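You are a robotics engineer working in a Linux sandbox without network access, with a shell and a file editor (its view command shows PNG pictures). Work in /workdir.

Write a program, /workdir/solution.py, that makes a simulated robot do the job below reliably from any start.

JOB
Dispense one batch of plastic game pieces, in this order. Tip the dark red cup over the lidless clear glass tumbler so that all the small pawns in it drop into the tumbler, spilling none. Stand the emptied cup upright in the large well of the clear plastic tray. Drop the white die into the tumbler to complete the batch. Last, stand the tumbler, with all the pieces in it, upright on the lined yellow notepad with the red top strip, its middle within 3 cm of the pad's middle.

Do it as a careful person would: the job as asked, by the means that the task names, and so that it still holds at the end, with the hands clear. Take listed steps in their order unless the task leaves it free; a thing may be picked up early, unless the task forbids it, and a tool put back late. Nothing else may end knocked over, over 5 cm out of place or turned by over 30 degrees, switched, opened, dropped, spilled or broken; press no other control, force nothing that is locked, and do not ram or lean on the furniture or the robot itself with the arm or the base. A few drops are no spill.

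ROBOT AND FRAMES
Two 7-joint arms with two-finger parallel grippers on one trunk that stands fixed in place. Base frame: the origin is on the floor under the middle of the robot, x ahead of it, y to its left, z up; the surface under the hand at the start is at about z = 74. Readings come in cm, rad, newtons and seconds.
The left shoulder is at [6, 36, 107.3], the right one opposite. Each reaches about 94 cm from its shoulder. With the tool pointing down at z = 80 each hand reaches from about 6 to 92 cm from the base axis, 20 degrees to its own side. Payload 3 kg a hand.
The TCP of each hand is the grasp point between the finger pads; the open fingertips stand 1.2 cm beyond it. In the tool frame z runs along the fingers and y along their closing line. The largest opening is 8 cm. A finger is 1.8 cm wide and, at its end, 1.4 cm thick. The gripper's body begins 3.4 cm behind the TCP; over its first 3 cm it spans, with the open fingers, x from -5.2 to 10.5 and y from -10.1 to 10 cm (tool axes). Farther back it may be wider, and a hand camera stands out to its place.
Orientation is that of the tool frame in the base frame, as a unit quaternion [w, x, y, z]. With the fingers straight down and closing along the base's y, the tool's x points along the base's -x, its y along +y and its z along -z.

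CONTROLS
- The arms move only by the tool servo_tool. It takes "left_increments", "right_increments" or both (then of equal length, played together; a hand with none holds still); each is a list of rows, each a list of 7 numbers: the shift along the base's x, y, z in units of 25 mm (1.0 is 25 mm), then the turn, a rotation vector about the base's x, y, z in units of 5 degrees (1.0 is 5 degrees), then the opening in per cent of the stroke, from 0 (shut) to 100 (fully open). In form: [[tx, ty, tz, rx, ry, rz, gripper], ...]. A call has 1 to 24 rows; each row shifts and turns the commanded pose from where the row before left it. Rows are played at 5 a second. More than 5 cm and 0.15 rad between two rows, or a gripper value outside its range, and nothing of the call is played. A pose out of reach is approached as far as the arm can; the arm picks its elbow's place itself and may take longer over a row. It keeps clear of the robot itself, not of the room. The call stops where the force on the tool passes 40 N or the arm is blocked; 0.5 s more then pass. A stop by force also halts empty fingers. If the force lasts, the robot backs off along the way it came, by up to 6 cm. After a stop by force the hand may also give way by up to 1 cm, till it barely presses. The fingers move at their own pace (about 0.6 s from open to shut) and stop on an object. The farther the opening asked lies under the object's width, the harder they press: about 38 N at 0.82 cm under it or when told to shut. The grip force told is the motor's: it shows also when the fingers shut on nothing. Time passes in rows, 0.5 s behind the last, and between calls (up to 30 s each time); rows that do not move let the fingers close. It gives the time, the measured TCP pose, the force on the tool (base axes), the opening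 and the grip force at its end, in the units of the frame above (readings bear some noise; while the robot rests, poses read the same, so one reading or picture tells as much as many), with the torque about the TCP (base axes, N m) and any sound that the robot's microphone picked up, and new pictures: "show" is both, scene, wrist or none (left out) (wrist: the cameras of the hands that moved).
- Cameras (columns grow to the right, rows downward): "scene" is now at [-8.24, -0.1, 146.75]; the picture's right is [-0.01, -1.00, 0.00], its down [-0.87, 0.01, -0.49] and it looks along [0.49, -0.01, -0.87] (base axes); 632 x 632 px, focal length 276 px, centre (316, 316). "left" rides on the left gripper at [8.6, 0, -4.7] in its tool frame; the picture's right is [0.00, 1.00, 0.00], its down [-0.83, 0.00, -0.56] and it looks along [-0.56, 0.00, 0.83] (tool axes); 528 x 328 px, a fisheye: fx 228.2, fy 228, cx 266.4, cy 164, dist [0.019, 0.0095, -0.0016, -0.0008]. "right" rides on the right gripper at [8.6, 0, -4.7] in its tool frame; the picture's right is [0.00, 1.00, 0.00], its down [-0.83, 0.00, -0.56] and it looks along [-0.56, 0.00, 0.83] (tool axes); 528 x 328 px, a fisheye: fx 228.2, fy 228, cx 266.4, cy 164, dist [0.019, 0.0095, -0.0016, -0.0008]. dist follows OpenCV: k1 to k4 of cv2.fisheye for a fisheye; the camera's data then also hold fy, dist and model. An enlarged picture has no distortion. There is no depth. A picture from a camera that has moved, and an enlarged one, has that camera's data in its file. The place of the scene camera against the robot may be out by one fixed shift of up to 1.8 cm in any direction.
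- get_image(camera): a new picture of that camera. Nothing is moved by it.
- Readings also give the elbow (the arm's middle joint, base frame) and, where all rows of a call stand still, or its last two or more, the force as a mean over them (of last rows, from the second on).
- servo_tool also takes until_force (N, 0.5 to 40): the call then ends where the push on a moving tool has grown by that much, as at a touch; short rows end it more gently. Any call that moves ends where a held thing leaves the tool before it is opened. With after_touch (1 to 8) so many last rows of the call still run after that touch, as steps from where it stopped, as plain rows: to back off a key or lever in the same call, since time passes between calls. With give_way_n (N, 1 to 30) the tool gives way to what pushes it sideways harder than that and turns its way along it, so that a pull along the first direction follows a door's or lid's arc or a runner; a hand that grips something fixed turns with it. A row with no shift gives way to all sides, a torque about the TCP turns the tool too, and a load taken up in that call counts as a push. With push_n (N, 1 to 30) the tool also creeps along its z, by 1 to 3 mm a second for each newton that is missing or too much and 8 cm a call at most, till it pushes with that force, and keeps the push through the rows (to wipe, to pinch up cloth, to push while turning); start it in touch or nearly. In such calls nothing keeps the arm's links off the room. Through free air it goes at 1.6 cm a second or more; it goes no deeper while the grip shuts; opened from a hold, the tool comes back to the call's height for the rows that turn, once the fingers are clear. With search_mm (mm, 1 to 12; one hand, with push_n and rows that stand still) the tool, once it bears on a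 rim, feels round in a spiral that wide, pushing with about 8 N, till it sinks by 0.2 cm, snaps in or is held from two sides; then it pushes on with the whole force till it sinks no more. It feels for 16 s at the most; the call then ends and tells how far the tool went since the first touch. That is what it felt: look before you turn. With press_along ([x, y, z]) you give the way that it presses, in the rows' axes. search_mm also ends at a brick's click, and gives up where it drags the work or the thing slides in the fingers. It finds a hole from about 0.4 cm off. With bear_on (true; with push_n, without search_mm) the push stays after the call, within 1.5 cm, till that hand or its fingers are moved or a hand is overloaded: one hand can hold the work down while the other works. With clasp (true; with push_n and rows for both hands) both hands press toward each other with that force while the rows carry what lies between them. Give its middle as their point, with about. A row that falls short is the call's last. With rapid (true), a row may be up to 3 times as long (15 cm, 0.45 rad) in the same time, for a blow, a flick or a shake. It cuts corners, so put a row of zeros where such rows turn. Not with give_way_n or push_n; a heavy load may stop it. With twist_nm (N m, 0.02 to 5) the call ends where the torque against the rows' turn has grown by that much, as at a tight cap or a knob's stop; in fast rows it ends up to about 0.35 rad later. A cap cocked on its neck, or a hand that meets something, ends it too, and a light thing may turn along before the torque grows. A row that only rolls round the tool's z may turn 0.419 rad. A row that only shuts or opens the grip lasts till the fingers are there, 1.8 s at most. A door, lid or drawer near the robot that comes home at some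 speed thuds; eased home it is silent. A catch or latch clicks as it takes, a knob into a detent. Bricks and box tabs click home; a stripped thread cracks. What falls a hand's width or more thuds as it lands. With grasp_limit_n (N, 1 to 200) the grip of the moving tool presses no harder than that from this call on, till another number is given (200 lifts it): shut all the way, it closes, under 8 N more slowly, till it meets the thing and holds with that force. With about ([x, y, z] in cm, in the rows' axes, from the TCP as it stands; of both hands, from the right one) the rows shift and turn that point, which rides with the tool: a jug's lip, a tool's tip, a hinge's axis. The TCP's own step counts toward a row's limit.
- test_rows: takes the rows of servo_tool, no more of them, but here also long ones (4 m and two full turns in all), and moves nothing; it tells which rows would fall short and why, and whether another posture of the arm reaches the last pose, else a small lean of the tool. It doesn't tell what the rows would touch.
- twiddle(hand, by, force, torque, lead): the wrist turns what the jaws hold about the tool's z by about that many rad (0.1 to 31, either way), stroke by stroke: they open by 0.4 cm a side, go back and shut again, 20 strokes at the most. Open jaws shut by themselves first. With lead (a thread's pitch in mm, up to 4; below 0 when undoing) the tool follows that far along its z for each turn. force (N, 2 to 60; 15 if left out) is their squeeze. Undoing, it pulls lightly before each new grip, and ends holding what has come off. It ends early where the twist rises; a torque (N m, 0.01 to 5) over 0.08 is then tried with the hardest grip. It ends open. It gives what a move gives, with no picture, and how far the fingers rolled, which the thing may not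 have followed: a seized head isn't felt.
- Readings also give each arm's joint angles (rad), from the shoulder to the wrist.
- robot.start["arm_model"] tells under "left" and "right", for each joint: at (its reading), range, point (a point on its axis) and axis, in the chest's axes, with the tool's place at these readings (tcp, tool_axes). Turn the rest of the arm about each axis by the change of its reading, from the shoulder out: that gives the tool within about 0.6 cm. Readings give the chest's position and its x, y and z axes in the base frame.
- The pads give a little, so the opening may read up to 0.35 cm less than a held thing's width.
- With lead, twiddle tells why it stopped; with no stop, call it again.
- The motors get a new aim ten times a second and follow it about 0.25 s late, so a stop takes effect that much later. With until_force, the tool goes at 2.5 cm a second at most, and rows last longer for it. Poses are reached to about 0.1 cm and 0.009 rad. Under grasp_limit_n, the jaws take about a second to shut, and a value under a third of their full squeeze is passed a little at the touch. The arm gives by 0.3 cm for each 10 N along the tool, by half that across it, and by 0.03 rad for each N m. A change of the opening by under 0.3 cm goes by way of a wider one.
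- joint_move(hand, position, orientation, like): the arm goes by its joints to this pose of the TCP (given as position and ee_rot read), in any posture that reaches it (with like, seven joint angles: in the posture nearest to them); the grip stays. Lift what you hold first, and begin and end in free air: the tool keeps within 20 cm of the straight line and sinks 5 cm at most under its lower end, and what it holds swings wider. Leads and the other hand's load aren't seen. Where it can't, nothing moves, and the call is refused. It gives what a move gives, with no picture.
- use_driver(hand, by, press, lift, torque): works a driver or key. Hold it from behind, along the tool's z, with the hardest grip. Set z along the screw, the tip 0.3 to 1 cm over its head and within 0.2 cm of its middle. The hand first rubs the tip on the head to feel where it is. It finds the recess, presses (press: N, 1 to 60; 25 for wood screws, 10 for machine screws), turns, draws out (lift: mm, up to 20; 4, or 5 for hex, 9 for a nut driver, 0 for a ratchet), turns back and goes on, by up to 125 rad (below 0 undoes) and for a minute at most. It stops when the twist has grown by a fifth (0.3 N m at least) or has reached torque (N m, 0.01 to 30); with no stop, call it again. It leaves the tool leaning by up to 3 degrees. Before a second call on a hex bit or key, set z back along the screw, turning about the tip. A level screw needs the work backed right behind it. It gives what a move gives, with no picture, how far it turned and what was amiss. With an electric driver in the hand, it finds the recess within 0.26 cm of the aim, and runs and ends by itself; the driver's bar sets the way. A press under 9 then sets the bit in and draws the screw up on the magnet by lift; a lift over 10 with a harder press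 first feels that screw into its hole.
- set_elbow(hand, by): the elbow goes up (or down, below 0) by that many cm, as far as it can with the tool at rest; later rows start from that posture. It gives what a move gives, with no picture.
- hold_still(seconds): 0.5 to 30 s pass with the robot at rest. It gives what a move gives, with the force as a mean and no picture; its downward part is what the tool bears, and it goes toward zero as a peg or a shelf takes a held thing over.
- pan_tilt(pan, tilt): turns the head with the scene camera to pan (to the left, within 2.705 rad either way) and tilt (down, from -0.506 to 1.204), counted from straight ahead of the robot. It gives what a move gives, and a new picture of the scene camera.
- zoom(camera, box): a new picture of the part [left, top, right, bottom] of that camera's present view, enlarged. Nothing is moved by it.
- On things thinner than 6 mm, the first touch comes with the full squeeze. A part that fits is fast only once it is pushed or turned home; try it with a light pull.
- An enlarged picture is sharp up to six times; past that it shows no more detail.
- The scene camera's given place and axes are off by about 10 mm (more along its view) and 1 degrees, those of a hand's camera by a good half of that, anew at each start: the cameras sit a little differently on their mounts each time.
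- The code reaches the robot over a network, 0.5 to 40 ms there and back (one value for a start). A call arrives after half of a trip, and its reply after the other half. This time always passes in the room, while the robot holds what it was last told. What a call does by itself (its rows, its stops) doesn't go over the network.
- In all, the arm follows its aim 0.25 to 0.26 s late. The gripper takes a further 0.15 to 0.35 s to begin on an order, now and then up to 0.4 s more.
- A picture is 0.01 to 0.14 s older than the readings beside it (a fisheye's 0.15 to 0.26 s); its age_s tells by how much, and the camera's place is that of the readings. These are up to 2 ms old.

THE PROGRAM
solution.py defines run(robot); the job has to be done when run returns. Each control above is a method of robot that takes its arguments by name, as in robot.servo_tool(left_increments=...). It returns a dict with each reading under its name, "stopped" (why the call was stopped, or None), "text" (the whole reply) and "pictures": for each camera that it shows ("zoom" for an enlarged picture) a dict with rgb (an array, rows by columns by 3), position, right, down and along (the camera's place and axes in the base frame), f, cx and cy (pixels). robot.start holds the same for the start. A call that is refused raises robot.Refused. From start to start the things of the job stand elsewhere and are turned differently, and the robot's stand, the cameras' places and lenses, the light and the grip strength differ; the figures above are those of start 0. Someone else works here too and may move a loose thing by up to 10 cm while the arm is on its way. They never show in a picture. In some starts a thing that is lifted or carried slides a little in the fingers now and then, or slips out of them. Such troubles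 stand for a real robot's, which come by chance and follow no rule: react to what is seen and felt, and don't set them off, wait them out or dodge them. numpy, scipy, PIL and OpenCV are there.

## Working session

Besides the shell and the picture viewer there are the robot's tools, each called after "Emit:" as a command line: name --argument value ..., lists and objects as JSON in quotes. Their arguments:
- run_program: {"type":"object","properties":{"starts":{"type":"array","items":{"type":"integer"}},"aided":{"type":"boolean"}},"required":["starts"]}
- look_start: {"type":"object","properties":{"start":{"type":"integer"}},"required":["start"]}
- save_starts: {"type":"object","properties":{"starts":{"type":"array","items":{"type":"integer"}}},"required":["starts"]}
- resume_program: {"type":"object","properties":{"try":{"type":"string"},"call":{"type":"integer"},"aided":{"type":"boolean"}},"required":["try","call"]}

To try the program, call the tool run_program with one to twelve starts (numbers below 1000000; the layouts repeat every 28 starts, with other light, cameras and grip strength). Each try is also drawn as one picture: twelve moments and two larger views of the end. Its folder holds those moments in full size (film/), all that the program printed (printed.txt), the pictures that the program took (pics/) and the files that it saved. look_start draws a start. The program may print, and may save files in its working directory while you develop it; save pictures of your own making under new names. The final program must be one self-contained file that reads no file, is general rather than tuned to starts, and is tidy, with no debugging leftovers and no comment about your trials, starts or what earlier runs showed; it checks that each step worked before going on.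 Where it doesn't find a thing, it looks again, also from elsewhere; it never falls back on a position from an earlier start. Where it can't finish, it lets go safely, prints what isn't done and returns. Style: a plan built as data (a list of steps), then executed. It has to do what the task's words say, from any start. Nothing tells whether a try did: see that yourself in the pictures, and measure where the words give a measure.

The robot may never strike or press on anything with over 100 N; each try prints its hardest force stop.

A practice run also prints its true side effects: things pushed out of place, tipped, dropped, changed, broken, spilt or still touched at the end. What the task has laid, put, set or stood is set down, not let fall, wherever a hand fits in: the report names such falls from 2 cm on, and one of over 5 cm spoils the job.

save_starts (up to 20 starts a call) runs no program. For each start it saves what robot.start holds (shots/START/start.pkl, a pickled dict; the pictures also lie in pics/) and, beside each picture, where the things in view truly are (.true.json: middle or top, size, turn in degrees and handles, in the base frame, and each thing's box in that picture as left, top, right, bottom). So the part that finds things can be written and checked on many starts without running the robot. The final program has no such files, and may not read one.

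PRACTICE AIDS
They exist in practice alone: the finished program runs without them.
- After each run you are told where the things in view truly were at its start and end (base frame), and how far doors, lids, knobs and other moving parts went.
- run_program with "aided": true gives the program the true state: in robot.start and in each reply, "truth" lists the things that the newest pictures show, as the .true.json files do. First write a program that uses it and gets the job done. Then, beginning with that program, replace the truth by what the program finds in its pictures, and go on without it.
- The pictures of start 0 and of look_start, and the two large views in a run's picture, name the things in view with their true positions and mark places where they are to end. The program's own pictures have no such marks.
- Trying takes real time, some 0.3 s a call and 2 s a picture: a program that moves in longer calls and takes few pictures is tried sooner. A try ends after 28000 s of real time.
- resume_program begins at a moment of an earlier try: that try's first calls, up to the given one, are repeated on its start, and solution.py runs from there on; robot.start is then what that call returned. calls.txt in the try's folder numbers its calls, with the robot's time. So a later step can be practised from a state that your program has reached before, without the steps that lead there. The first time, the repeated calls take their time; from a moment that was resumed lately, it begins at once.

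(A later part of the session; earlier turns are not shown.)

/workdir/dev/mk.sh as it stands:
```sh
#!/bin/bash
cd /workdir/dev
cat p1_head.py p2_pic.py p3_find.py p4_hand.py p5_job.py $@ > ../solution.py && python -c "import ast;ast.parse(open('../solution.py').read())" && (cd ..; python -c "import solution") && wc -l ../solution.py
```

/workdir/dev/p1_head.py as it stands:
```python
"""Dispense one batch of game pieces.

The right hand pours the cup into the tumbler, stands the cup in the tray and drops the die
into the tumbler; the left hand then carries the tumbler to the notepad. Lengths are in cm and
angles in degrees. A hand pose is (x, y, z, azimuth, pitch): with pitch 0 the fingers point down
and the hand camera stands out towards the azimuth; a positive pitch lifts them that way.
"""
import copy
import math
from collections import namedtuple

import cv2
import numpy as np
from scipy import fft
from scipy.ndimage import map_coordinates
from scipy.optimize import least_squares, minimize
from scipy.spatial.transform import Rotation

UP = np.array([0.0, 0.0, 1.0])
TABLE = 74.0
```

```bash
cd /workdir/dev; cat p5_job.py
```

```text
# ---------------------------------------------------------------- the job

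WORK_AREA = Region((20, -62), (92, 58), TABLE)
STRAY = 11.0
LOOKOUTS = {"left": make_pose((55, 42, 116), 95, -20), "right": make_pose((55, -44, 116), 265, -20)}
VIEWPOINTS = {
    "left": [make_pose((58, 12, 102), 180), make_pose((55, 5, 100), 100), make_pose((55, 8, 98), 200, 40)],
    "right": [make_pose((58, -25, 102), 180), make_pose((58, -25, 100), 280),
              make_pose((62, -12, 98), 290, 45), make_pose((48, -22, 98), 140, 45)],
}
CUP_PITCH = 65.0
CUP_HOLD = np.array([0.65, 0.0, 1.6])  # the middle of the rim from the TCP: ahead, left, up
POUR = [(65, 3.0), (78, 1.8), (90, 1.0), (105, 0.7), (116, 0.6), (127, 0.6)]  # tilt, lip over the rim
GLASS_HOLD = 2.4  # how far under its rim the tumbler's wall is pinched
OPENINGS = {"cup": 8.0, "die": 4.0, "tumbler": 3.6}


def local(found, xy):
    """A place in the frame of a thing: along its turn, and across."""
    offset = complex(*(xy - found.xy)) * np.exp(-1j * math.radians(found.turn))
    return np.array([offset.real, offset.imag])


def cup_frame(azimuth):
    return Rotation.from_euler("z", azimuth, degrees=True).as_matrix()


def cup_grasp(xy, floor, azimuth, rim=CUP_HOLD):
    """The hand's pose for a cup that stands at a place, with its rim held so."""
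    return make_pose(np.r_[xy, floor + CUP_HEIGHT] - cup_frame(azimuth) @ rim, azimuth, CUP_PITCH)


class Job:
    """What is known of the table, and the actions and checks of the plan."""

    def __init__(self, robot):
        self.robot, self.eyes = robot, Eyes(robot)
        self.left, self.right = Hand(robot, "left"), Hand(robot, "right")
        self.at_work = self.right
        self.places = {}
        self.clutter = np.zeros((0, 3))
        self.pawns = set()
        self.hidden_by_hand = set()

    # -------- finding things

    def floor_under(self, name):
        """The height of what a thing stands on."""
        if name in ("tray", "notepad") or name not in self.places:
            return TABLE
        xy = self.places[name].xy
        if (np.abs(local(self.places["notepad"], xy)) < (PAD_LENGTH / 2, PAD_WIDTH / 2)).all():
            return TABLE + PAD_HEIGHT
        if (np.abs(local(self.places["tray"], xy) + (5, 0)) < (13, 9)).all():
            return TABLE + TRAY_FLOOR
        return TABLE

    def recognise(self, name, pictures, region):
        """Notes where a thing is, if these pictures show it."""
        thing, known = THINGS[name], self.places.get(name)
        found = thing.find(pictures, region)
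        if np.greater(found.scores, thing.sure).all():
            self.places[name] = found
            return True
        return bool(known) and math.dist(found.xy, known.xy) < thing.slack and sum(found.scores) > thing.enough

    def glance(self, name, hand):
        """Looks for a thing about its last place, with one camera after another, and moves nothing."""
        thing, known = THINGS[name], self.places[name]
        middle = np.r_[known.xy, TABLE + thing.height / 2]
        hand.settle()
        for camera in hand.cameras:
            reach = 3 if name == "die" and camera == hand.side else STRAY
            picture = self.eyes.close_up(self.eyes.whole(camera), middle, reach + thing.radius)
            region = Region(known.xy - reach, known.xy + reach, self.floor_under(name), known.turn)
            if self.recognise(name, [picture], region):
                return True
        return False

    def search(self, name):
        """Frees the hands and looks over the table with the head, then with the hands from several places."""
        self.let_go()
        region = WORK_AREA._replace(floor=self.floor_under(name))
        if self.recognise(name, self.eyes.tiles("scene"), region):
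            return True
        for hand in (self.right, self.left):
            for pose in VIEWPOINTS[hand.side]:
                hand.travel(pose)
                hand.settle()
                if self.recognise(name, self.eyes.tiles(hand.side), region):
                    self.let_go()
                    return True
            self.let_go()
        return False

    def locate(self, name, hand):
        """Where a thing is now."""
        if not (name in self.places and self.glance(name, hand)) and not self.search(name):
            raise Setback(f"the {name} is nowhere to be seen")
        return self.places[name]

    def has_moved(self, name, hand, by):
        """Looks again from where the hand has arrived. A search frees the hands, so the step begins anew."""
        before = self.places[name].xy
        if self.glance(name, hand) or name in self.hidden_by_hand:
            return math.dist(self.places[name].xy, before) > by
        if self.search(name) and math.dist(self.places[name].xy, before) < by:
            self.hidden_by_hand.add(name)
        raise Setback(f"the {name} was not seen where it had been")

    def obstacles(self, but):
        """Posts (x, y, radius, top) for everything that stands on the table, but one thing."""
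        posts = [(x, y, 1.5, z) for x, y, z in self.clutter]
        for name in {"cup", "tumbler"} - {but}:
            posts.append((*self.places[name].xy, THINGS[name].radius, self.floor_under(name) + THINGS[name].height))
        tray = self.places["tray"]
        walls = [*(complex(x, y) for x in np.arange(-18, 9, 2) for y in (-9, 9)),
                 *(complex(x, y) for x in (-18, -8, 8) for y in np.arange(-7, 8, 2))]
        for wall in complex(*tray.xy) + np.array(walls) * np.exp(1j * math.radians(tray.turn)):
            posts.append((wall.real, wall.imag, 0.7, TABLE + TRAY_HEIGHT))
        return np.array(posts)

    def held_cup(self):
        """The middle of the held cup's rim (ahead, left, up), and the colours of the pawns in it."""
        hand = self.right
        hand.settle()
        upright = hand.axes @ tool_axes(make_pose(np.zeros(3), 0, CUP_PITCH)).T
        picture = self.eyes.whole("right").relative_to(hand.place, upright)
        fits = [(find_cup([picture], Region((-1, -0.8), (2.5, 0.8), up - CUP_HEIGHT)), up)
                for up in np.arange(0, 4, 0.2)]
        found, up = max(fits, key=lambda fit: fit[0].scores[0])
        if found.scores[0] < 0.25:
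            raise Setback("the cup sits badly in the fingers")
        return np.r_[found.xy, up + 0.1], pawn_colours(picture, found.xy, 2.0, up - CUP_HEIGHT + 0.8)

    def tumbler_mouth(self):
        return np.r_[self.places["tumbler"].xy, self.floor_under("tumbler") + GLASS_HEIGHT]

    def into_tumbler(self):
        """Pictures of the tumbler's floor, with its middle and height, from one camera after another."""
        middle = self.tumbler_mouth() - (GLASS_HEIGHT - 1.1) * UP
        self.at_work.settle()
        for camera in self.at_work.cameras:
            yield self.eyes.close_up(self.eyes.whole(camera), middle, 6), middle[:2], middle[2]

    def tumbler_holds_pawns(self):
        seen = set()
        for picture, xy, floor in self.into_tumbler():
            seen |= pawn_colours(picture, xy, 3.4, floor + 0.6)
            if seen >= self.pawns:
                return True
        return False

    # -------- taking and leaving things

    def pick_up(self, name, hands, ways, widths):
        """Goes for a thing with the first hand that can reach it, looking again on the way, and grips it.

        A way begins with a pose near the thing and the grasp; the near pose is returned.
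        """
        self.locate(name, hands[0])
        hand = next((hand for hand in hands[:-1] if hand.reachable(ways(hand))), hands[-1])
        self.at_work = hand
        hand.set_opening(OPENINGS[name])
        for _ in range(5):
            near, grasp, *_ = hand.choose(ways(hand))
            hand.travel(near)
            beside = name != "tumbler" and self.tumbler_strayed(hand)
            if self.has_moved(name, hand, 0.35) or beside:
                continue
            blocked = hand.move(grasp, step=1.0, until_force=6)
            if blocked or name != "die" and self.has_moved(name, hand, 0.6):
                hand.move(near, step=1.5)
                continue
            hand.take(name, *widths)
            return near
        raise Setback(f"the hand could not get at the {name}")

    def tumbler_strayed(self, hand):
        before = self.places["tumbler"].xy
        return self.glance("tumbler", hand) and math.dist(self.places["tumbler"].xy, before) > 1

    def let_go(self):
        """Puts back what the hands hold, and takes them clear of the table."""
        for hand in (self.right, self.left):
            if hand.load:
                name, _, grasp = hand.load
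                height = grasp[2] + 3 if name == "tumbler" else SAFE_HEIGHT
                hand.travel(shifted(grasp, 3 * UP), height)
                hand.set_down(grasp)
                hand.back_off(OPENINGS[name])
            elif hand.opening == 0:
                hand.back_off(max(hand.width + 2, 4) if hand.width < 5 else 8.0)
            if not np.allclose(hand.pose, LOOKOUTS[hand.side]):
                hand.travel(LOOKOUTS[hand.side])
                hand.settle()

    # -------- the survey

    def survey(self):
        self.robot.pan_tilt(pan=0.0, tilt=0.95)
        self.eyes.mounts = {}
        self.let_go()
        tiles = self.eyes.tiles("scene")
        views = [Picture(side, self.robot.start["pictures"][side]) for side in SHOULDERS]
        for hand in (self.left, self.right):
            for pose in VIEWPOINTS[hand.side]:
                hand.travel(pose)
                hand.settle()
                views.append(self.eyes.whole(hand.side))
            hand.travel(LOOKOUTS[hand.side])
        calibration = calibrate(tiles, views)
        if calibration is None:
            raise Setback("the cameras share too few landmarks")
        self.eyes.mounts, spots = calibration
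        for name in ("tray", "notepad", "tumbler", "cup"):
            if not self.recognise(name, tiles, WORK_AREA) and not self.search(name):
                raise Setback(f"the {name} is nowhere to be seen")
        raised = spots[(spots[:, 2] > TABLE + 1.5) & (spots[:, 2] < SAFE_HEIGHT - 5)]
        company = (np.linalg.norm(raised[:, None] - raised, axis=2) < 3).sum(1)
        apart = [np.linalg.norm(raised[:, :2] - self.places[name].xy, axis=1) > 6 for name in ("cup", "tumbler")]
        self.clutter = raised[(company > 3) & apart[0] & apart[1]]

    def surveyed(self):
        return bool(self.eyes.mounts) and {"tray", "notepad", "tumbler", "cup"} <= set(self.places)

    # -------- the cup

    def ways_to_cup(self, hand):
        xy, floor = self.places["cup"].xy, self.floor_under("cup")
        surface, posts, ranked = hand_surface(OPENINGS["cup"]), self.obstacles("cup"), []
        for turn in range(60, 341, 10):
            grasp = cup_grasp(xy, floor, hand.bearing(xy) + turn)
            near = shifted(grasp, 6 * UP - 4 * heading(grasp[3]))
            gap = clearance(surface, [grasp, (grasp + near) / 2, near], posts)
            if gap > 0.3:
                ranked.append((abs(turn - 100) / 60 - gap, turn, [near, grasp]))
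        return [way for _, _, way in sorted(ranked)]

    def hold_cup(self):
        if not self.right.load:
            self.pick_up("cup", [self.right], self.ways_to_cup, (5.0, 6.8))
            self.right.move(shifted(self.right.pose, 2 * UP), step=1.0)

    def ways_to_pour(self, rim):
        """The cup tips about its lip, which stays over the near half of the tumbler's mouth."""
        mouth = self.tumbler_mouth()
        lip = tool_axes(make_pose(np.zeros(3), 0, CUP_PITCH)).T @ (rim + (CUP_RADIUS, 0, 0))
        for turn in (260, 250, 270, 240, 280, 230, 290, 300, 210, 190):
            azimuth = self.right.bearing(mouth) + turn
            way = [make_pose(mouth + over * UP - 1.3 * heading(azimuth), azimuth, CUP_PITCH - tilt)
                   for tilt, over in POUR]
            yield [shifted(pose, -tool_axes(pose) @ lip) for pose in way]

    def pour(self):
        hand = self.right
        self.locate("tumbler", hand)
        self.hold_cup()
        rim, pawns = self.held_cup()
        self.pawns |= pawns
        for _ in range(5):
            way = hand.choose(self.ways_to_pour(rim))
            hand.travel(way[0])
            before, (rim, _) = rim, self.held_cup()
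            if not self.has_moved("tumbler", hand, 0.4) and math.dist(rim, before) < 0.45:
                break
        else:
            raise Setback("the cup did not come to rest over the tumbler")
        hand.move(*way[1:], step=1.0, turn=2.6)
        hand.settle()
        hand.move(*way[-2::-1], step=2.0, turn=6.0)

    def pawns_poured(self):
        hand = self.right
        arrived = self.tumbler_holds_pawns()
        xy = (self.places["tumbler"].xy + self.places["tray"].xy) / 2
        upright, = hand.choose([make_pose((*xy, SAFE_HEIGHT), hand.bearing(xy) + turn, CUP_PITCH)]
                                       for turn in (290, 305, 275, 320))
        hand.travel(upright)
        return arrived and not self.held_cup()[1]

    def ways_into_well(self, rim):
        well = self.places["tray"].xy
        bearing, surface, posts = self.right.bearing(well), hand_surface(OPENINGS["cup"]), self.obstacles("cup")
        for nearer in (0, 1.5, 3):
            for turn in (325, 335, 342, 310, 295, 280):
                stand = cup_grasp(well - nearer * heading(bearing)[:2], TABLE + TRAY_FLOOR, bearing + turn, rim)
                if clearance(surface, [stand], posts) > 0.3:
                    yield [shifted(stand, 5 * UP), stand]

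    def stand_cup(self):
        hand = self.right
        self.locate("tray", hand)
        self.hold_cup()
        for _ in range(5):
            rim, _ = self.held_cup()
            above, stand = hand.choose(self.ways_into_well(rim))
            hand.travel(above)
            if not self.has_moved("tray", hand, 1.0):
                break
        else:
            raise Setback("the cup did not come to rest over the tray")
        hand.set_down(stand)
        if hand.place[2] > stand[2] + 1.6:
            raise Setback("the cup met the tray's wall")
        self.places["cup"] = Found((stand[:3] + cup_frame(stand[3]) @ rim)[:2], 0, [])
        hand.back_off(OPENINGS["cup"])

    def cup_in_well(self):
        cup = self.locate("cup", self.right)
        self.let_go()
        return (np.abs(local(self.locate("tray", self.right), cup.xy)) < (4.5, 5.5)).all()

    # -------- the die

    def ways_to_die(self, hand):
        """Grasps from above, best across two faces; the hand leans where something stands close by."""
        die, floor = self.places["die"], self.floor_under("die")
        surface, posts, ranked = hand_surface(OPENINGS["die"]), self.obstacles("die"), []
        bearing = hand.bearing(die.xy)
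        for azimuth in die.turn + np.arange(-90, 450, 15):
            for pitch in (0, -20, 20, -35, 35, 48) if 90 <= azimuth - bearing <= 330 else ():
                lean = math.radians(pitch)
                height = 0.3 + 1.2 * math.cos(lean) + 0.9 * abs(math.sin(lean))
                back = math.tan(lean) * (height - DIE_SIZE / 2) * heading(azimuth)
                grasp = make_pose(np.r_[die.xy, floor + height] - back, azimuth, pitch)
                near = shifted(grasp, -7 * tool_axes(grasp)[:, 2])
                gap = clearance(surface, [grasp, (grasp + near) / 2, near, shifted(near, 3 * UP)], posts)
                askew = abs((azimuth - die.turn + 45) % 90 - 45)
                cost = askew / 25 + abs(pitch) / 30 + abs(azimuth - bearing - 190) / 200 - min(gap, 2.5)
                if gap > 0.2:
                    ranked.append((cost, len(ranked), [near, grasp]))
        return [way for _, _, way in sorted(ranked)[:50]]

    def ways_into_tumbler(self, hand):
        mouth = self.tumbler_mouth()
        for turn, pitch in ((190, 0), (230, 0), (150, 0), (180, 15), (320, 15)):
            yield [make_pose(mouth + over * UP, hand.bearing(mouth) + turn, pitch) for over in (4, -1, 11)]

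    def drop_die(self):
        if not self.search("die"):
            raise Setback("the die is nowhere to be seen")
        if math.dist(self.places["die"].xy, self.locate("tumbler", self.right).xy) < 3.7:
            return
        near = self.pick_up("die", [self.right, self.left], self.ways_to_die, (0.8, 2.0))
        hand = self.at_work
        hand.move(near, step=1.5)
        for _ in range(5):
            height = self.tumbler_mouth()[2] + 4
            over, inside, clear = hand.choose(self.ways_into_tumbler(hand), height)
            hand.travel(over, height)
            if not self.has_moved("tumbler", hand, 0.4):
                break
        else:
            raise Setback("the die did not come to rest over the tumbler")
        if hand.move(inside, step=1.0, until_force=6):
            raise Setback("the fingers met the tumbler")
        hand.release(2.2)
        hand.move(clear, step=2.0)

    def die_in_tumbler(self):
        """The die shows in the tumbler or, where the pawns hide it there, nowhere else."""
        if any(die_face(picture, xy, 2.9, floor).scores[0] > 0.76 for picture, xy, floor in self.into_tumbler()):
            return True
        return not self.search("die") or math.dist(self.places["die"].xy, self.places["tumbler"].xy) < 3.7

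    # -------- the tumbler

    def way_to_pad(self, hand, start, beside):
        """A low carry from a pose with the TCP this far beside the tumbler's middle, and the stand."""
        pad = self.places["notepad"].xy
        hold = GLASS_HEIGHT - GLASS_HOLD
        path = np.linspace(start[:2] - beside, pad, 40)
        tops = [top for x, y, radius, top in self.obstacles("tumbler")
                if np.linalg.norm(path - (x, y), axis=1).min() < radius + GLASS_RADIUS + 1]
        above = make_pose((*(pad + beside), max([TABLE + PAD_HEIGHT, *tops]) + 2.2 + hold), start[3])
        return [*hand.route(above, above[2], start), at_height(above, TABLE + PAD_HEIGHT + hold)]

    def ways_to_tumbler(self, hand):
        """The fingers pinch the wall, one inside and one outside, at a side that suits the pad too."""
        mouth = self.tumbler_mouth()
        bearing = hand.bearing((mouth[:2] + self.places["notepad"].xy) / 2)
        for turn, side in ((180, -90), (180, 90), (140, -90), (220, 90), (100, -90), (260, 90)):
            beside = (GLASS_RADIUS - 0.3) * heading(bearing + turn + side)
            grasp = make_pose(mouth - GLASS_HOLD * UP + beside, bearing + turn)
            carry = self.way_to_pad(hand, grasp, beside[:2])
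            if all(math.dist(pose[:2], SHOULDERS[hand.side]) > 28 for pose in carry):
                yield [shifted(grasp, 7 * UP), grasp, *carry, shifted(carry[-1], 14 * UP)]

    def stand_tumbler(self):
        self.let_go()
        self.locate("notepad", self.left)
        self.pick_up("tumbler", [self.left, self.right], self.ways_to_tumbler, (0.15, 1.5))
        hand = self.at_work
        beside = hand.pose[:2] - self.places["tumbler"].xy
        hand.move(shifted(hand.pose, 2 * UP), step=1.0)
        for _ in range(5):
            *carry, stand = self.way_to_pad(hand, hand.pose, beside)
            if not hand.can_reach([*carry, stand, shifted(stand, 14 * UP)]):
                raise Setback("the notepad is out of reach with this hold")
            hand.move(*carry, step=1.8)
            if not self.has_moved("notepad", hand, 0.7):
                break
        else:
            raise Setback("the tumbler did not come to rest over the notepad")
        hand.set_down(stand)
        self.places["tumbler"] = Found(stand[:2] - beside, 0, [])
        hand.back_off(3.0)
        hand.move(shifted(hand.pose, 6 * UP))

    def tumbler_on_pad(self):
        glass = self.locate("tumbler", self.at_work)
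        filled = self.tumbler_holds_pawns()
        self.let_go()
        return filled and math.dist(glass.xy, self.locate("notepad", self.at_work).xy) < 2


# ---------------------------------------------------------------- the plan

Step = namedtuple("Step", "goal act check attempts")

PLAN = [
    Step("find the things on the table", Job.survey, Job.surveyed, 2),
    Step("pour the pawns into the tumbler", Job.pour, Job.pawns_poured, 5),
    Step("stand the cup in the tray's large well", Job.stand_cup, Job.cup_in_well, 5),
    Step("drop the die into the tumbler", Job.drop_die, Job.die_in_tumbler, 6),
    Step("stand the tumbler on the notepad", Job.stand_tumbler, Job.tumbler_on_pad, 5),
]


def carry_out(step, job):
    """Tries a step till its check passes; after a setback it begins anew with free hands."""
    setback = False
    for _ in range(step.attempts):
        try:
            if setback:
                job.let_go()
            setback = False
            step.act(job)
            if step.check(job):
                return True
            print(f"Checked and not yet done: {step.goal}.")
        except (Setback, job.robot.Refused) as trouble:
            print(f"Setback while trying to {step.goal}: {trouble}.")
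            setback = True
    return False


def run(robot):
    job = Job(robot)
    remaining = list(PLAN)
    while remaining and carry_out(remaining[0], job):
        remaining.pop(0)
    try:
        job.let_go()
    except (Setback, robot.Refused) as trouble:
        print(f"The hands are not clear: {trouble}.")
    if remaining:
        print("Not done: " + "; ".join(step.goal for step in remaining) + ".")
    else:
        print("The batch is dispensed.")
```

```bash
cd /workdir/dev; cat p2_pic.py p3_find.py
```

```text
# ---------------------------------------------------------------- pictures

class Picture:
    """A picture with its camera, corrected by that camera's mounting error (shift, turn)."""

    def __init__(self, camera, data, mount=None):
        self.camera, self.rgb = camera, np.ascontiguousarray(data["rgb"])
        self.focal = np.array([data["f"], data.get("fy", data["f"])], float)
        self.centre = np.array([data["cx"], data["cy"]], float) - 0.5
        self.dist = data["dist"] if data.get("model") == "fisheye" else None
        self.given_place = np.array(data["position"], float)
        self.given_axes = Rotation.from_matrix(
            np.column_stack([data["right"], data["down"], data["along"]])).as_matrix()
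        self.remount(np.zeros(6) if mount is None else mount)

    def remount(self, mount):
        self.place = self.given_place + self.given_axes @ mount[:3]
        self.axes = self.given_axes @ Rotation.from_rotvec(mount[3:], degrees=True).as_matrix()

    @property
    def white(self):
        """The colour of the white table: that of the lighter among the nearly grey pixels."""
        pixels = self.rgb[::4, ::4].reshape(-1, 3) + 1.0
        grey = pixels[pixels.min(1) > 0.7 * pixels.max(1)]
        if len(grey) < 100:
            return np.full(3, np.median(pixels.max(1)))
        return np.median(grey[grey.sum(1) >= np.median(grey.sum(1))], axis=0)

    def relative_to(self, origin, axes):
        """The same picture with its camera given in another frame."""
        other = copy.copy(self)
        other.place, other.axes = (self.place - origin) @ axes, axes.T @ self.axes
        return other

    def project(self, points):
        """Pixels of points in the base frame, and which of them lie in the picture."""
        local = (np.asarray(points, float) - self.place) @ self.axes
        radial = np.hypot(local[..., 0], local[..., 1]) + 1e-9
        angle = np.arctan2(radial, local[..., 2])
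        if self.dist is None:
            size = np.tan(np.minimum(angle, 1.4))
        else:
            size = angle * np.polyval([*self.dist[::-1], 1.0], angle ** 2)
        pixels = self.centre + self.focal * local[..., :2] * (size / radial)[..., None]
        limit = np.array(self.rgb.shape[1::-1]) - 2
        seen = ((pixels >= 1) & (pixels <= limit)).all(-1) & (angle < (1.3 if self.dist is None else 1.08))
        return pixels, seen

    def plan(self, grid, z):
        """The picture as seen from straight above, for things at height z, and where it is valid."""
        pixels, seen = self.project(grid.points(z))
        return sample(self.rgb, pixels), seen


class Grid:
    """A raster over the table: rows run along x and columns along y."""

    def __init__(self, low, high, cell):
        self.low, self.cell = np.array(low[:2], float), cell
        self.shape = tuple(round(n) + 1 for n in (np.array(high[:2]) - self.low) / cell)

    @classmethod
    def around(cls, centre, half, cell):
        return cls(np.asarray(centre)[:2] - half, np.asarray(centre)[:2] + half, cell)

    def xy(self, cells):
        return self.low + self.cell * np.asarray(cells, float)

    def points(self, z):
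        xy = self.xy(np.moveaxis(np.indices(self.shape), 0, -1))
        return np.dstack([xy, np.full(self.shape, z)])


def sample(image, pixels):
    """Interpolated values of an image at a two-dimensional array of pixels."""
    return cv2.remap(image, pixels.astype(np.float32), None, cv2.INTER_LINEAR,
                     borderMode=cv2.BORDER_REPLICATE)


def disc(radius):
    return cv2.getStructuringElement(cv2.MORPH_ELLIPSE, (2 * int(radius) + 1,) * 2)


def mosaic(pictures, grid, z):
    """One plan view from several pictures; where they overlap, the earlier one counts."""
    whole, valid = np.zeros((*grid.shape, 3), np.uint8), np.zeros(grid.shape, bool)
    for picture in pictures:
        rgb, seen = picture.plan(grid, z)
        whole[seen & ~valid] = rgb[seen & ~valid]
        valid |= seen
    return whole, valid


# ---------------------------------------------------------------- camera calibration

def table_features(picture):
    """Distinct spots of a picture: where their rays meet the table, and their descriptors."""
    grid = Grid((20, -85), (105, 55), 0.125)
    rgb, seen = picture.plan(grid, TABLE)
    grey = cv2.cvtColor(rgb, cv2.COLOR_RGB2GRAY).astype(np.float32)
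    grey = np.clip(grey * 130 / max(np.median(grey[seen]), 10), 0, 255).astype(np.uint8)
    spots, descriptors = cv2.SIFT_create(contrastThreshold=0.02).detectAndCompute(
        grey, cv2.erode(seen.astype(np.uint8), disc(6)))
    if len(spots) < 2:
        return np.zeros((0, 3)), np.zeros((0, 128), np.float32)
    xy = grid.xy([(spot.pt[1] - 0.25, spot.pt[0] - 0.25) for spot in spots])
    return np.c_[xy, np.full(len(xy), TABLE)], descriptors


def match_tracks(head_pictures, hand_pictures):
    """Sightings (track, picture, ray in the camera's axes) of spots that several pictures share."""
    pictures = head_pictures + hand_pictures
    features = [table_features(picture) for picture in pictures]
    tracks = {}
    for i in range(len(head_pictures)):
        for j in range(len(head_pictures), len(pictures)):
            (here, these), (there, those) = features[i], features[j]
            if len(here) < 2 or len(there) < 2:
                continue
            for best, second in cv2.BFMatcher().knnMatch(those, these, k=2):
                a, b = here[best.trainIdx], there[best.queryIdx]
                if best.distance < 0.75 * second.distance and np.linalg.norm(a - b) < 10:
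                    tracks.setdefault((i, *a.round(2)), {i: a})[j] = b
    sightings = [(number, j, (point - pictures[j].place) @ pictures[j].axes)
                 for number, track in enumerate(t for t in tracks.values() if len(t) > 2)
                 for j, point in track.items()]
    return pictures, sightings


def calibrate(head_pictures, hand_pictures):
    """Mounting errors of the cameras that make the rays to shared spots meet, and those spots.

    Returns None if some camera shares too few spots with the others.
    """
    pictures, sightings = match_tracks(head_pictures, hand_pictures)
    if len(sightings) < 100:
        return None
    track, shown_in, local = (np.array(column) for column in zip(*sightings))
    local /= np.linalg.norm(local, axis=1, keepdims=True)
    cameras = ("scene", "left", "right")
    camera = np.array([cameras.index(p.camera) for p in pictures])
    spread = np.array([[1.2] * 3 + [1.0] * 3] + [[0.5] * 3 + [0.5] * 3] * 2)
    noise = np.where(camera[shown_in] == 0, 0.0008, 0.0025)
    weight = np.ones(len(track))

    def misses(errors):
        for picture, index in zip(pictures, camera):
            picture.remount(errors.reshape(3, 6)[index])
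        origin = np.array([p.place for p in pictures])[shown_in]
        ray = np.einsum("nij,nj->ni", np.array([p.axes for p in pictures])[shown_in], local)
        width = noise * (origin[:, 2] - TABLE) / np.maximum(-ray[:, 2], 0.2)
        across = (np.eye(3) - ray[:, :, None] * ray[:, None, :]) / width[:, None, None]
        normal = across * (weight / width)[:, None, None]
        left, right = np.zeros((track.max() + 1, 3, 3)), np.zeros((track.max() + 1, 3, 1))
        np.add.at(left, track, normal)
        np.add.at(right, track, normal @ origin[:, :, None])
        spots = np.linalg.solve(left + 1e-9 * np.eye(3), right)[:, :, 0]
        return np.einsum("nij,nj->ni", across, spots[track] - origin), spots

    errors = np.zeros(18)
    for scale in (20, 10, 5, 3, 2, 1.5, 1.5):
        miss = np.linalg.norm(misses(errors)[0], axis=1)
        weight = 1 / (1 + (miss / scale) ** 2) ** 2
        errors = least_squares(lambda e: np.r_[(misses(e)[0] * np.sqrt(weight)[:, None]).ravel(),
                                               e / spread.ravel()], errors, max_nfev=4).x
    miss, spots = misses(errors)
    good = np.linalg.norm(miss, axis=1) < 2
    if min((good & (camera[shown_in] == index)).sum() for index in range(3)) < 25:
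        return None
    sure = np.bincount(track, good) >= 4
    return dict(zip(cameras, errors.reshape(3, 6))), spots[sure]


# ---------------------------------------------------------------- pattern matching

CUP_RADIUS, CUP_HEIGHT = 3.2, 7.5
GLASS_RADIUS, GLASS_FOOT, GLASS_HEIGHT = 4.0, 3.5, 9.2
PAD_LENGTH, PAD_WIDTH, PAD_STRIP, PAD_HEIGHT = 14.8, 10.5, 2.2, 0.8
TRAY_HEIGHT, TRAY_FLOOR = 2.6, 0.4
DIE_SIZE = 1.3

Found = namedtuple("Found", "xy turn scores")
Cue = namedtuple("Cue", "field points weights")


class Region(namedtuple("Region", "low high floor turn", defaults=[None])):
    """Where a thing is looked for: between two corners, on a floor and, if given, about a turn."""

    def grid(self, margin, cell):
        return Grid(np.subtract(self.low, margin), np.add(self.high, margin), cell)

    def turns(self, step):
        return np.arange(0, 360, step) if self.turn is None else self.turn + np.arange(-18, 19, step)


def edges(rgb, seen, cell, blur):
    """Edge strength from 0 to 1, as a complex number that has twice the angle of the normal."""
    level = np.sqrt(cv2.GaussianBlur(rgb.astype(np.float32), (0, 0), blur / cell))
    down, across = (cv2.Sobel(level, cv2.CV_32F, *order) for order in ((0, 1), (1, 0)))
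    energy = (down ** 2 + across ** 2).sum(2)
    field = ((down ** 2 - across ** 2) + 2j * down * across).sum(2)
    valid = cv2.erode(seen.astype(np.uint8), disc(3 * blur / cell + 1)) > 0
    faint = 2 * np.median(energy[valid]) + 1e-3 if valid.any() else 1.0
    return field * valid / (cv2.dilate(energy, disc(3 * blur / cell)) + faint)


def dark_marks(rgb, cell, width):
    """By what share things narrower than the width are darker than their surroundings."""
    grey = cv2.GaussianBlur(rgb[..., 1].astype(np.float32), (0, 0), 0.1 * width / cell) + 4
    return 1 - grey / cv2.morphologyEx(grey, cv2.MORPH_CLOSE, disc(width / 2 / cell))


def colours(rgb):
    """Red, green and blue as shares of their sum."""
    smooth = cv2.GaussianBlur(rgb.astype(np.float32), (0, 0), 1) + 1
    return np.moveaxis(smooth / smooth.sum(2, keepdims=True), 2, 0)


def ring(radius):
    return radius * np.exp(2j * np.pi * np.arange(160) / 160)


def patch(low, high):
    """Points that fill the rectangle between two corners; points of a plane are complex numbers."""
    return (np.arange(low.real, high.real, 0.3)[:, None] + 1j * np.arange(low.imag, high.imag, 0.3)).ravel()


def area_cue(mask, points):
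    return Cue(mask.astype(np.float32), points, np.full(len(points), 1 / len(points)))


def ring_cue(field, *radii):
    points = np.concatenate([ring(radius) for radius in radii])
    return Cue(field, points, np.exp(-2j * np.angle(points)) / len(points))


def line_cue(field, lines):
    runs = [np.linspace(a, b, int(abs(b - a) / 0.2)) for a, b in lines]
    weights = np.concatenate([np.full(len(run), -np.exp(-2j * np.angle(run[-1] - run[0]))) for run in runs])
    return Cue(field, np.concatenate(runs), weights / len(weights))


def turned(cue, turn, cell):
    """A cue's points in cells, and its weights, for a pattern turned by that many degrees."""
    spin = np.exp(1j * math.radians(turn))
    return cue.points * spin / cell, cue.weights / spin ** 2 if np.iscomplexobj(cue.field) else cue.weights


def best_fit(grid, region, cues, turns=(0,)):
    """The place and turn at which the cues together fit best, with the score of each."""
    size = [fft.next_fast_len(n) for n in grid.shape]
    spectra = [fft.fft2(cue.field.astype(np.complex64), size) for cue in cues]
    first, last = (np.rint((corner - grid.low) / grid.cell).astype(int) for corner in region[:2])

    def peak(turn):
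        total = 0
        for cue, spectrum in zip(cues, spectra):
            points, weights = turned(cue, turn, grid.cell)
            kernel = np.zeros(size, np.complex64)
            np.add.at(kernel, tuple(-np.rint([points.real, points.imag]).astype(int)), weights)
            total = total + spectrum * fft.fft2(kernel)
        total = fft.ifft2(total).real[first[0]:last[0] + 1, first[1]:last[1] + 1]
        return total.max(), *(first + np.unravel_index(total.argmax(), total.shape)), turn

    def scores(fit):
        for cue in cues:
            points, weights = turned(cue, fit[2], grid.cell)
            values = map_coordinates(cue.field, [fit[0] + points.real, fit[1] + points.imag], order=1)
            yield float((values @ weights).real)

    start = np.array(max(map(peak, turns))[1:], float)
    steps = np.diag([1, 1, 2])[:3 if len(turns) > 1 else 2]
    simplex = np.vstack([np.eye(len(steps)), -np.ones(len(steps))]) / 2
    shift = minimize(lambda s: -sum(scores(start + s @ steps)), np.zeros(len(steps)), method="Nelder-Mead",
                     options={"initial_simplex": simplex, "xatol": 0.05, "fatol": 1e-3}).x
    fit = start + shift @ steps
    return Found(grid.xy(fit[:2]), fit[2], list(scores(fit)))


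# ---------------------------------------------------------------- the things of the job

def find_tumbler(pictures, region):
    """The rim, the foot and, where it shows, the dark line on which the glass stands."""
    grid = region.grid(5, 0.08)
    top, foot = (mosaic(pictures, grid, region.floor + z) for z in (GLASS_HEIGHT, 0))
    marks = np.clip(dark_marks(foot[0], grid.cell, 0.7) / 0.15, 0, 1) * foot[1]
    return best_fit(grid, region, [
        ring_cue(edges(*top, grid.cell, 0.12), GLASS_RADIUS),
        ring_cue(edges(*foot, grid.cell, 0.12), GLASS_FOOT),
        Cue(marks, np.r_[ring(2.57), ring(2.1), ring(3.0)], np.repeat([1, -0.5, -0.5], 160) / 320)])


def reddish(rgb):
    red, green, _ = colours(rgb)
    return (red > 0.42) & (red > 1.5 * green)


def find_cup(pictures, region):
    """The dark red rim of the upright cup."""
    grid = region.grid(4, 0.08)
    rgb, seen = mosaic(pictures, grid, region.floor + CUP_HEIGHT)
    dark_red = reddish(rgb) & (rgb[..., 0] < 0.7 * pictures[0].white.mean()) & seen
    return best_fit(grid, region, [
        ring_cue(edges(rgb, seen, grid.cell, 0.08), CUP_RADIUS, CUP_RADIUS - 0.3),
        area_cue(dark_red, ring(CUP_RADIUS - 0.3))])


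def find_pad(pictures, region):
    """The notepad's middle; its turn points to the red strip."""
    grid = region.grid(10, 0.25)
    rgb, seen = mosaic(pictures, grid, region.floor + PAD_HEIGHT)
    red, green, blue = colours(rgb * pictures[0].white.mean() / pictures[0].white)
    paper = (blue > 0.18) & (blue < 0.285) & (red < 1.2 * green) & (green < 1.2 * red) & seen
    x, y = PAD_LENGTH / 2, PAD_WIDTH / 2
    corners = [complex(-x, -y), complex(x, -y), complex(x, y), complex(-x, y)]
    seam = complex(x - PAD_STRIP, -y), complex(x - PAD_STRIP, y)
    return best_fit(grid, region, [
        line_cue(edges(rgb, seen, grid.cell, 0.25), [*zip(corners, np.roll(corners, 1)), seam]),
        area_cue(paper, patch(corners[0], seam[1])),
        area_cue(reddish(rgb) & seen, patch(seam[0], corners[2]))], region.turns(6))


def find_well(pictures, region):
    """The middle of the tray's large well; its turn points away from the two small wells."""
    grid = region.grid(20, 0.25)
    rim, base = (edges(*mosaic(pictures, grid, region.floor + z), grid.cell, 0.22) for z in (TRAY_HEIGHT, 0.15))
    sides = [(complex(-17.5, y), complex(7.5, y)) for y in (-9.45, 9.45)]
    walls = [(complex(x, -8), complex(x, 8)) for x in (-17.85, -7.8, 8.2)]
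    walls += [(complex(-17, y), complex(-9, y)) for y in (-0.55, 0.55)]
    feet = [(complex(x, -7), complex(x, 7)) for x in (-17.3, -7.25, 7.4)]
    return best_fit(grid, region, [line_cue(rim, sides), line_cue(rim, walls), line_cue(base, feet)],
                    region.turns(3))


def die_faces(cell):
    """Pictures of the pips of each face, in both ways that it can lie within a quarter turn."""
    corners = [1 + 1j, -1 - 1j, 1 - 1j, -1 + 1j]
    layouts = [([0], 0.24), (corners, 0.12), ([0, *corners], 0.12)]
    for spin in (1, 1j):
        layouts += [(spin * np.array(pips), 0.12)
                    for pips in (corners[:2], [0, *corners[:2]], [1, -1, *corners])]
    axis = np.arange(-round(0.48 / cell), round(0.48 / cell) + 1) * cell
    plane = axis[:, None] + 1j * axis
    for pips, radius in layouts:
        distance = np.min([np.abs(plane - 0.285 * pip) for pip in pips], axis=0)
        yield np.clip((radius - distance) / 0.1 + 0.5, 0, 1).astype(np.float32)


def die_face(picture, near, reach, floor):
    """The die's top face: pips on white, with no more pips beyond it as seen from the camera."""
    cell = 0.04
    faces = [(face - face.mean()) / face.std() / face.size for face in die_faces(cell)]
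    window = faces[0].shape
    axis = cell * np.arange(-round((reach + 2) / cell), round((reach + 2) / cell) + 1)
    plane = axis[:, None] + 1j * axis
    away = complex(*np.subtract(near, picture.place[:2]))
    best = Found(near, 0, [0.0])
    for turn in range(0, 90, 5):
        spin = np.exp(1j * math.radians(turn))
        spots = complex(*near) + plane * spin
        pixels, seen = picture.project(np.dstack([spots.real, spots.imag, np.full(plane.shape, floor + DIE_SIZE)]))
        rgb = cv2.GaussianBlur(sample(picture.rgb, pixels).astype(np.float32), (0, 0), 0.8) + 2
        white = rgb.min(2)
        mean = cv2.blur(white, window)
        spread = np.sqrt(np.maximum(cv2.blur(white ** 2, window) - mean ** 2, 0) + (0.06 * mean) ** 2)
        pips = np.max([cv2.filter2D(-white, -1, face) for face in faces], axis=0) / spread
        tint = 1 - mean / cv2.blur(rgb[..., 1], window)
        behind = np.rint(1.25 / cell * np.array([(away / spin).real, (away / spin).imag]) / abs(away))
        marks = cv2.blur(np.clip(dark_marks(rgb, cell, 0.6) - 0.15, 0, 0.4), window)
        fit = pips - 2 * np.maximum(tint - 0.2, 0) - np.minimum(6 * np.roll(marks, -behind.astype(int), (0, 1)), 0.1)
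        fit *= seen & (np.abs(plane) <= reach)
        if fit.max() > best.scores[0]:
            spot = spots.flat[fit.argmax()]
            best = Found(np.array([spot.real, spot.imag]), turn, [float(fit.max())])
    return best


def find_die(pictures, region):
    """The best top face at those small clusters of dark marks that stand most alone."""
    grid = region.grid(3, 0.1)
    rgb, seen = mosaic(pictures, grid, region.floor + DIE_SIZE)
    marks = ((dark_marks(rgb, grid.cell, 0.8) > 0.22) & seen).astype(np.uint8)
    count, _, boxes, middles = cv2.connectedComponentsWithStats(cv2.dilate(marks, disc(0.4 / grid.cell)))
    level = np.log(cv2.GaussianBlur(rgb[..., 1].astype(np.float32), (0, 0), 1) + 8)
    ranked = []
    for label in range(1, count):
        if 1.2 < boxes[label, 2:4].max() * grid.cell < 4.8:
            around = complex(*middles[label][::-1]) + ring(2.6) / grid.cell
            values = map_coordinates(level, [around.real, around.imag], order=1, mode="nearest")
            clutter = np.abs(values - np.roll(values, 3)).mean()
            ranked.append((clutter / min(boxes[label, 4] * grid.cell ** 2, 3), label))
    places = [grid.xy(middles[label][::-1]) for _, label in sorted(ranked)[:10]]
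    faces = [die_face(picture, place, 1.8, region.floor)
             for place in places for picture in pictures if picture.project([*place, region.floor])[1]]
    return max(faces, key=lambda face: face.scores[0], default=Found(np.array(region.low), 0, [0.0]))


def pawn_colours(picture, middle, radius, z):
    """The colours of the pawns that lie within a circle at height z."""
    grid = Grid.around(middle, radius, 0.08)
    rgb, seen = picture.plan(grid, z)
    red, green, blue = colours(rgb * picture.white.mean() / picture.white)
    lit = seen & (rgb.max(2) > 0.15 * picture.white.mean())
    lit &= np.linalg.norm(grid.points(z)[..., :2] - middle, axis=2) < radius
    masks = {"red": (red > 0.45) & (red > 1.9 * green), "green": (green > 0.42) & (green > 1.4 * red),
             "yellow": (blue < 0.22) & (red < 1.5 * green) & (green < 1.25 * red)}
    return {name for name, mask in masks.items() if (mask & lit).sum() * grid.cell ** 2 > 0.3}


# A fit is trusted if each score is above "sure". A weaker one, with scores that sum to "enough",
# only confirms a place that is known already, if it lies within the slack.
Thing = namedtuple("Thing", "find radius height sure enough slack")
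THINGS = {
    "tumbler": Thing(find_tumbler, GLASS_RADIUS, GLASS_HEIGHT, (0.3, 0.2, -1), 0.35, 0.6),
    "cup": Thing(find_cup, CUP_RADIUS, CUP_HEIGHT, (0.33, 0.6), 0.8, 0.6),
    "notepad": Thing(find_pad, 9, PAD_HEIGHT, (0.5, 0.7, 0.45), 1.0, 0.8),
    "tray": Thing(find_well, 16, TRAY_HEIGHT, (0.45, 0.33, 0.33), 0.55, 1.7),
    "die": Thing(find_die, 1.5, DIE_SIZE, (0.76,), 0.7, 0.4),
}
```

```bash
cd /workdir/dev; cat p9_log.py sm.py x1.py; ./mk.sh p9_log.py; ls ../runs | tail -15
```

```text
# ---- dev logging
import pickle as _pk, time as _tm
_LOG, _TXT, _T, _NOW = [], [], {}, [0.0]
_NAMES = {"tumbler": "tumbler", "cup": "dice cup", "notepad": "notepad", "tray": "large tray well", "die": "die"}
def _say(*a):
    _TXT.append("%6.1f " % _NOW[0] + " ".join(str(x) for x in a))
class _Spy:
    def __init__(s, r): s._r, s.start, s.Refused = r, r.start, r.Refused; s._see(r.start)
    def _see(s, r):
        _NOW[0] = r.get("time_s", _NOW[0])
        for t in r.get("truth", []): _T[t["name"]] = dict(t, c=np.array(t.get("centre", t.get("top", [0, 0, 0]))))
    def __getattr__(s, n):
        def call(**k):
            r = getattr(s._r, n)(**k); s._see(r)
            if n == "test_rows" and "every row is in reach" not in r["text"]: _say("   noreach", r["text"][:110].replace("\n", " "))
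            if n != "test_rows":
                if r.get("stopped"): _say("   STOP", r["stopped"][:100], *[(r[h + "_position"], r[h + "_width"], r[h + "_force"]) for h in ("left", "right") if h + "_increments" in k])
                for l in r["text"].split("\n"):
                    if "heard" in l: _say("   ", l[:100])
            return r
        return call
def _pack(p):
    q = dict(p.__dict__); q["rgb"] = cv2.imencode(".jpg", p.rgb, [1, 96])[1]; return q
def _wrap_find(name):
    f = THINGS[name].find
    def g(pictures, region):
        r = f(pictures, region); t = _T.get(_NAMES[name])
        _say("find", name, pictures[0].camera, len(pictures), "zoom" if pictures[0].dist is None else "fish", r.xy, "%.0f" % r.turn, np.array(r.scores), "" if t is None else "err %.2f" % math.dist(r.xy, t["c"][:2]))
        _LOG.append(dict(name=name, t=_NOW[0], pics=[_pack(p) for p in pictures], region=tuple(region), found=tuple(r), truth=t))
        return r
    THINGS[name] = THINGS[name]._replace(find=g)
for _n in THINGS: _wrap_find(_n)
def _trace(cls, n, show=True):
    f = getattr(cls, n)
    def g(self, *a, **k):
        r = f(self, *a, **k); _say(n, *[x for x in a if isinstance(x, (str, float, int))], "->", r if show else "", *((self.pose, self.width) if cls is Hand else ())); return r
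    setattr(cls, n, g)
for _n in ("held_cup", "tumbler_holds_pawns", "search"): _trace(Job, _n)
for _n in ("take", "set_opening", "travel", "set_down"): _trace(Hand, _n, False)
_df = die_face
def die_face(p, near, reach, floor):
    r = _df(p, near, reach, floor)
    if reach > 2: _say("face", p.camera, r.xy, np.array(r.scores))
    return r
_print = print
def print(*a): _say("PRINT", *a); _print(*a)
_run = run
def run(robot):
    np.set_printoptions(precision=2, suppress=True, linewidth=200)
    try: _run(_Spy(robot))
    finally:
        open("out.txt", "w").write("\n".join(_TXT) + "\n"); _pk.dump(_LOG, open("finds.pkl", "wb"))
import sys,re,glob,math
for d in sorted(sum((glob.glob('/workdir/runs/%s*'%a) for a in sys.argv[1:]),[])):
    try: L=open(d+'/out.txt').read().split('\n')
    except FileNotFoundError: continue
    last={};ev=[];rims=[];weak=[];downs=[];held=None
    for l in L:
        m=re.match(r'\s*([\d.]+) find (\w+) (\w+) (\d+) (\w+) \[\s*([-\d.]+)\s+([-\d.]+)\s*\] (\S+) \[(.*)\]',l)
        if m:
            n=m[2];p=(float(m[6]),float(m[7]));sc=[float(x) for x in m[9].split()]
            sure={'tumbler':(0.3,0.2,-1),'cup':(0.33,0.6),'notepad':(0.5,0.7,0.45),'tray':(0.45,0.33,0.33),'die':(0.76,)}[n]
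            if all(a>b for a,b in zip(sc,sure)):
                if n in last and math.dist(p,last[n])>1: ev.append('MOVED %s %.1f @%s'%(n,math.dist(p,last[n]),m[1]))
                last[n]=p
            elif n in last and math.dist(p,last[n])>0.8 and n!='tray': weak.append('%s/%s'%(n[:3],m[3][0]))
        m=re.search(r'take (\w+)',l)
        if m: last.pop(m[1],None)
        m=re.search(r'held_cup -> \(array\(\[(.*)\]\)',l)
        if m: rims.append(float(m[1].split(',')[2]))
        m=re.search(r'set_down ->\s+\[\s*\S+\s+\S+\s+(\S+)',l)
        if m: downs.append(m[1])
        if 'PRINT' in l and 'dispensed' not in l: ev.append(l.strip()[:130])
        if 'STOP' in l and 'as much as' not in l: ev.append(l.strip()[:100])
    print(d.split('/')[-1],'rim',min(rims,default=0),max(rims,default=0),'down',*downs,'face',*[re.search(r'\[([\d.]+)\]$',l)[1] for l in L if ' face ' in l],'miss',*weak,'nr',sum('noreach' in l for l in L),'search',sum(' search ' in l for l in L),*ev)


def run(robot):
    np.set_printoptions(precision=2, suppress=True, linewidth=200)
    h = Hand(robot, "left"); h.opening = 0
    out = open("out.txt", "w")
    print(h.pose, robot.start["left_joint angles"], file=out)
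    for x, y in [(30.7, 33.9), (28, 33.9), (26, 36), (28, 25)]:
        for z in (81.6, 83.8, 87.8):
            row = []
            for az in (60, 90, 120, 141, 180, 210, 240, 270):
                row.append(int(h.can_reach([make_pose((x, y, z), az)])))
            print(x, y, z, row, file=out)
    goal = make_pose((30.7, 33.9, 83.8), h.pose[3])
    print(robot.test_rows(**h.increments([goal]))["text"], file=out)
    poses = np.linspace(h.pose, goal, 17)[1:]
    print(robot.test_rows(**h.increments(poses))["text"], file=out)
    print(robot.servo_tool(**h.increments(poses))["text"], file=out)
    print(robot.hold_still(seconds=1)["text"], file=out)
    print(robot.start.get("arm_model", {}).get("left", {}).get("range"), file=out)
    out.close()
1188 ../solution.py
008_start11
008_start34
009_start11
009_start34
010_start100
010_start101
010_start102
010_start103
010_start104
010_start105
010_start106
010_start107
010_start108
010_start109
011_start108
```

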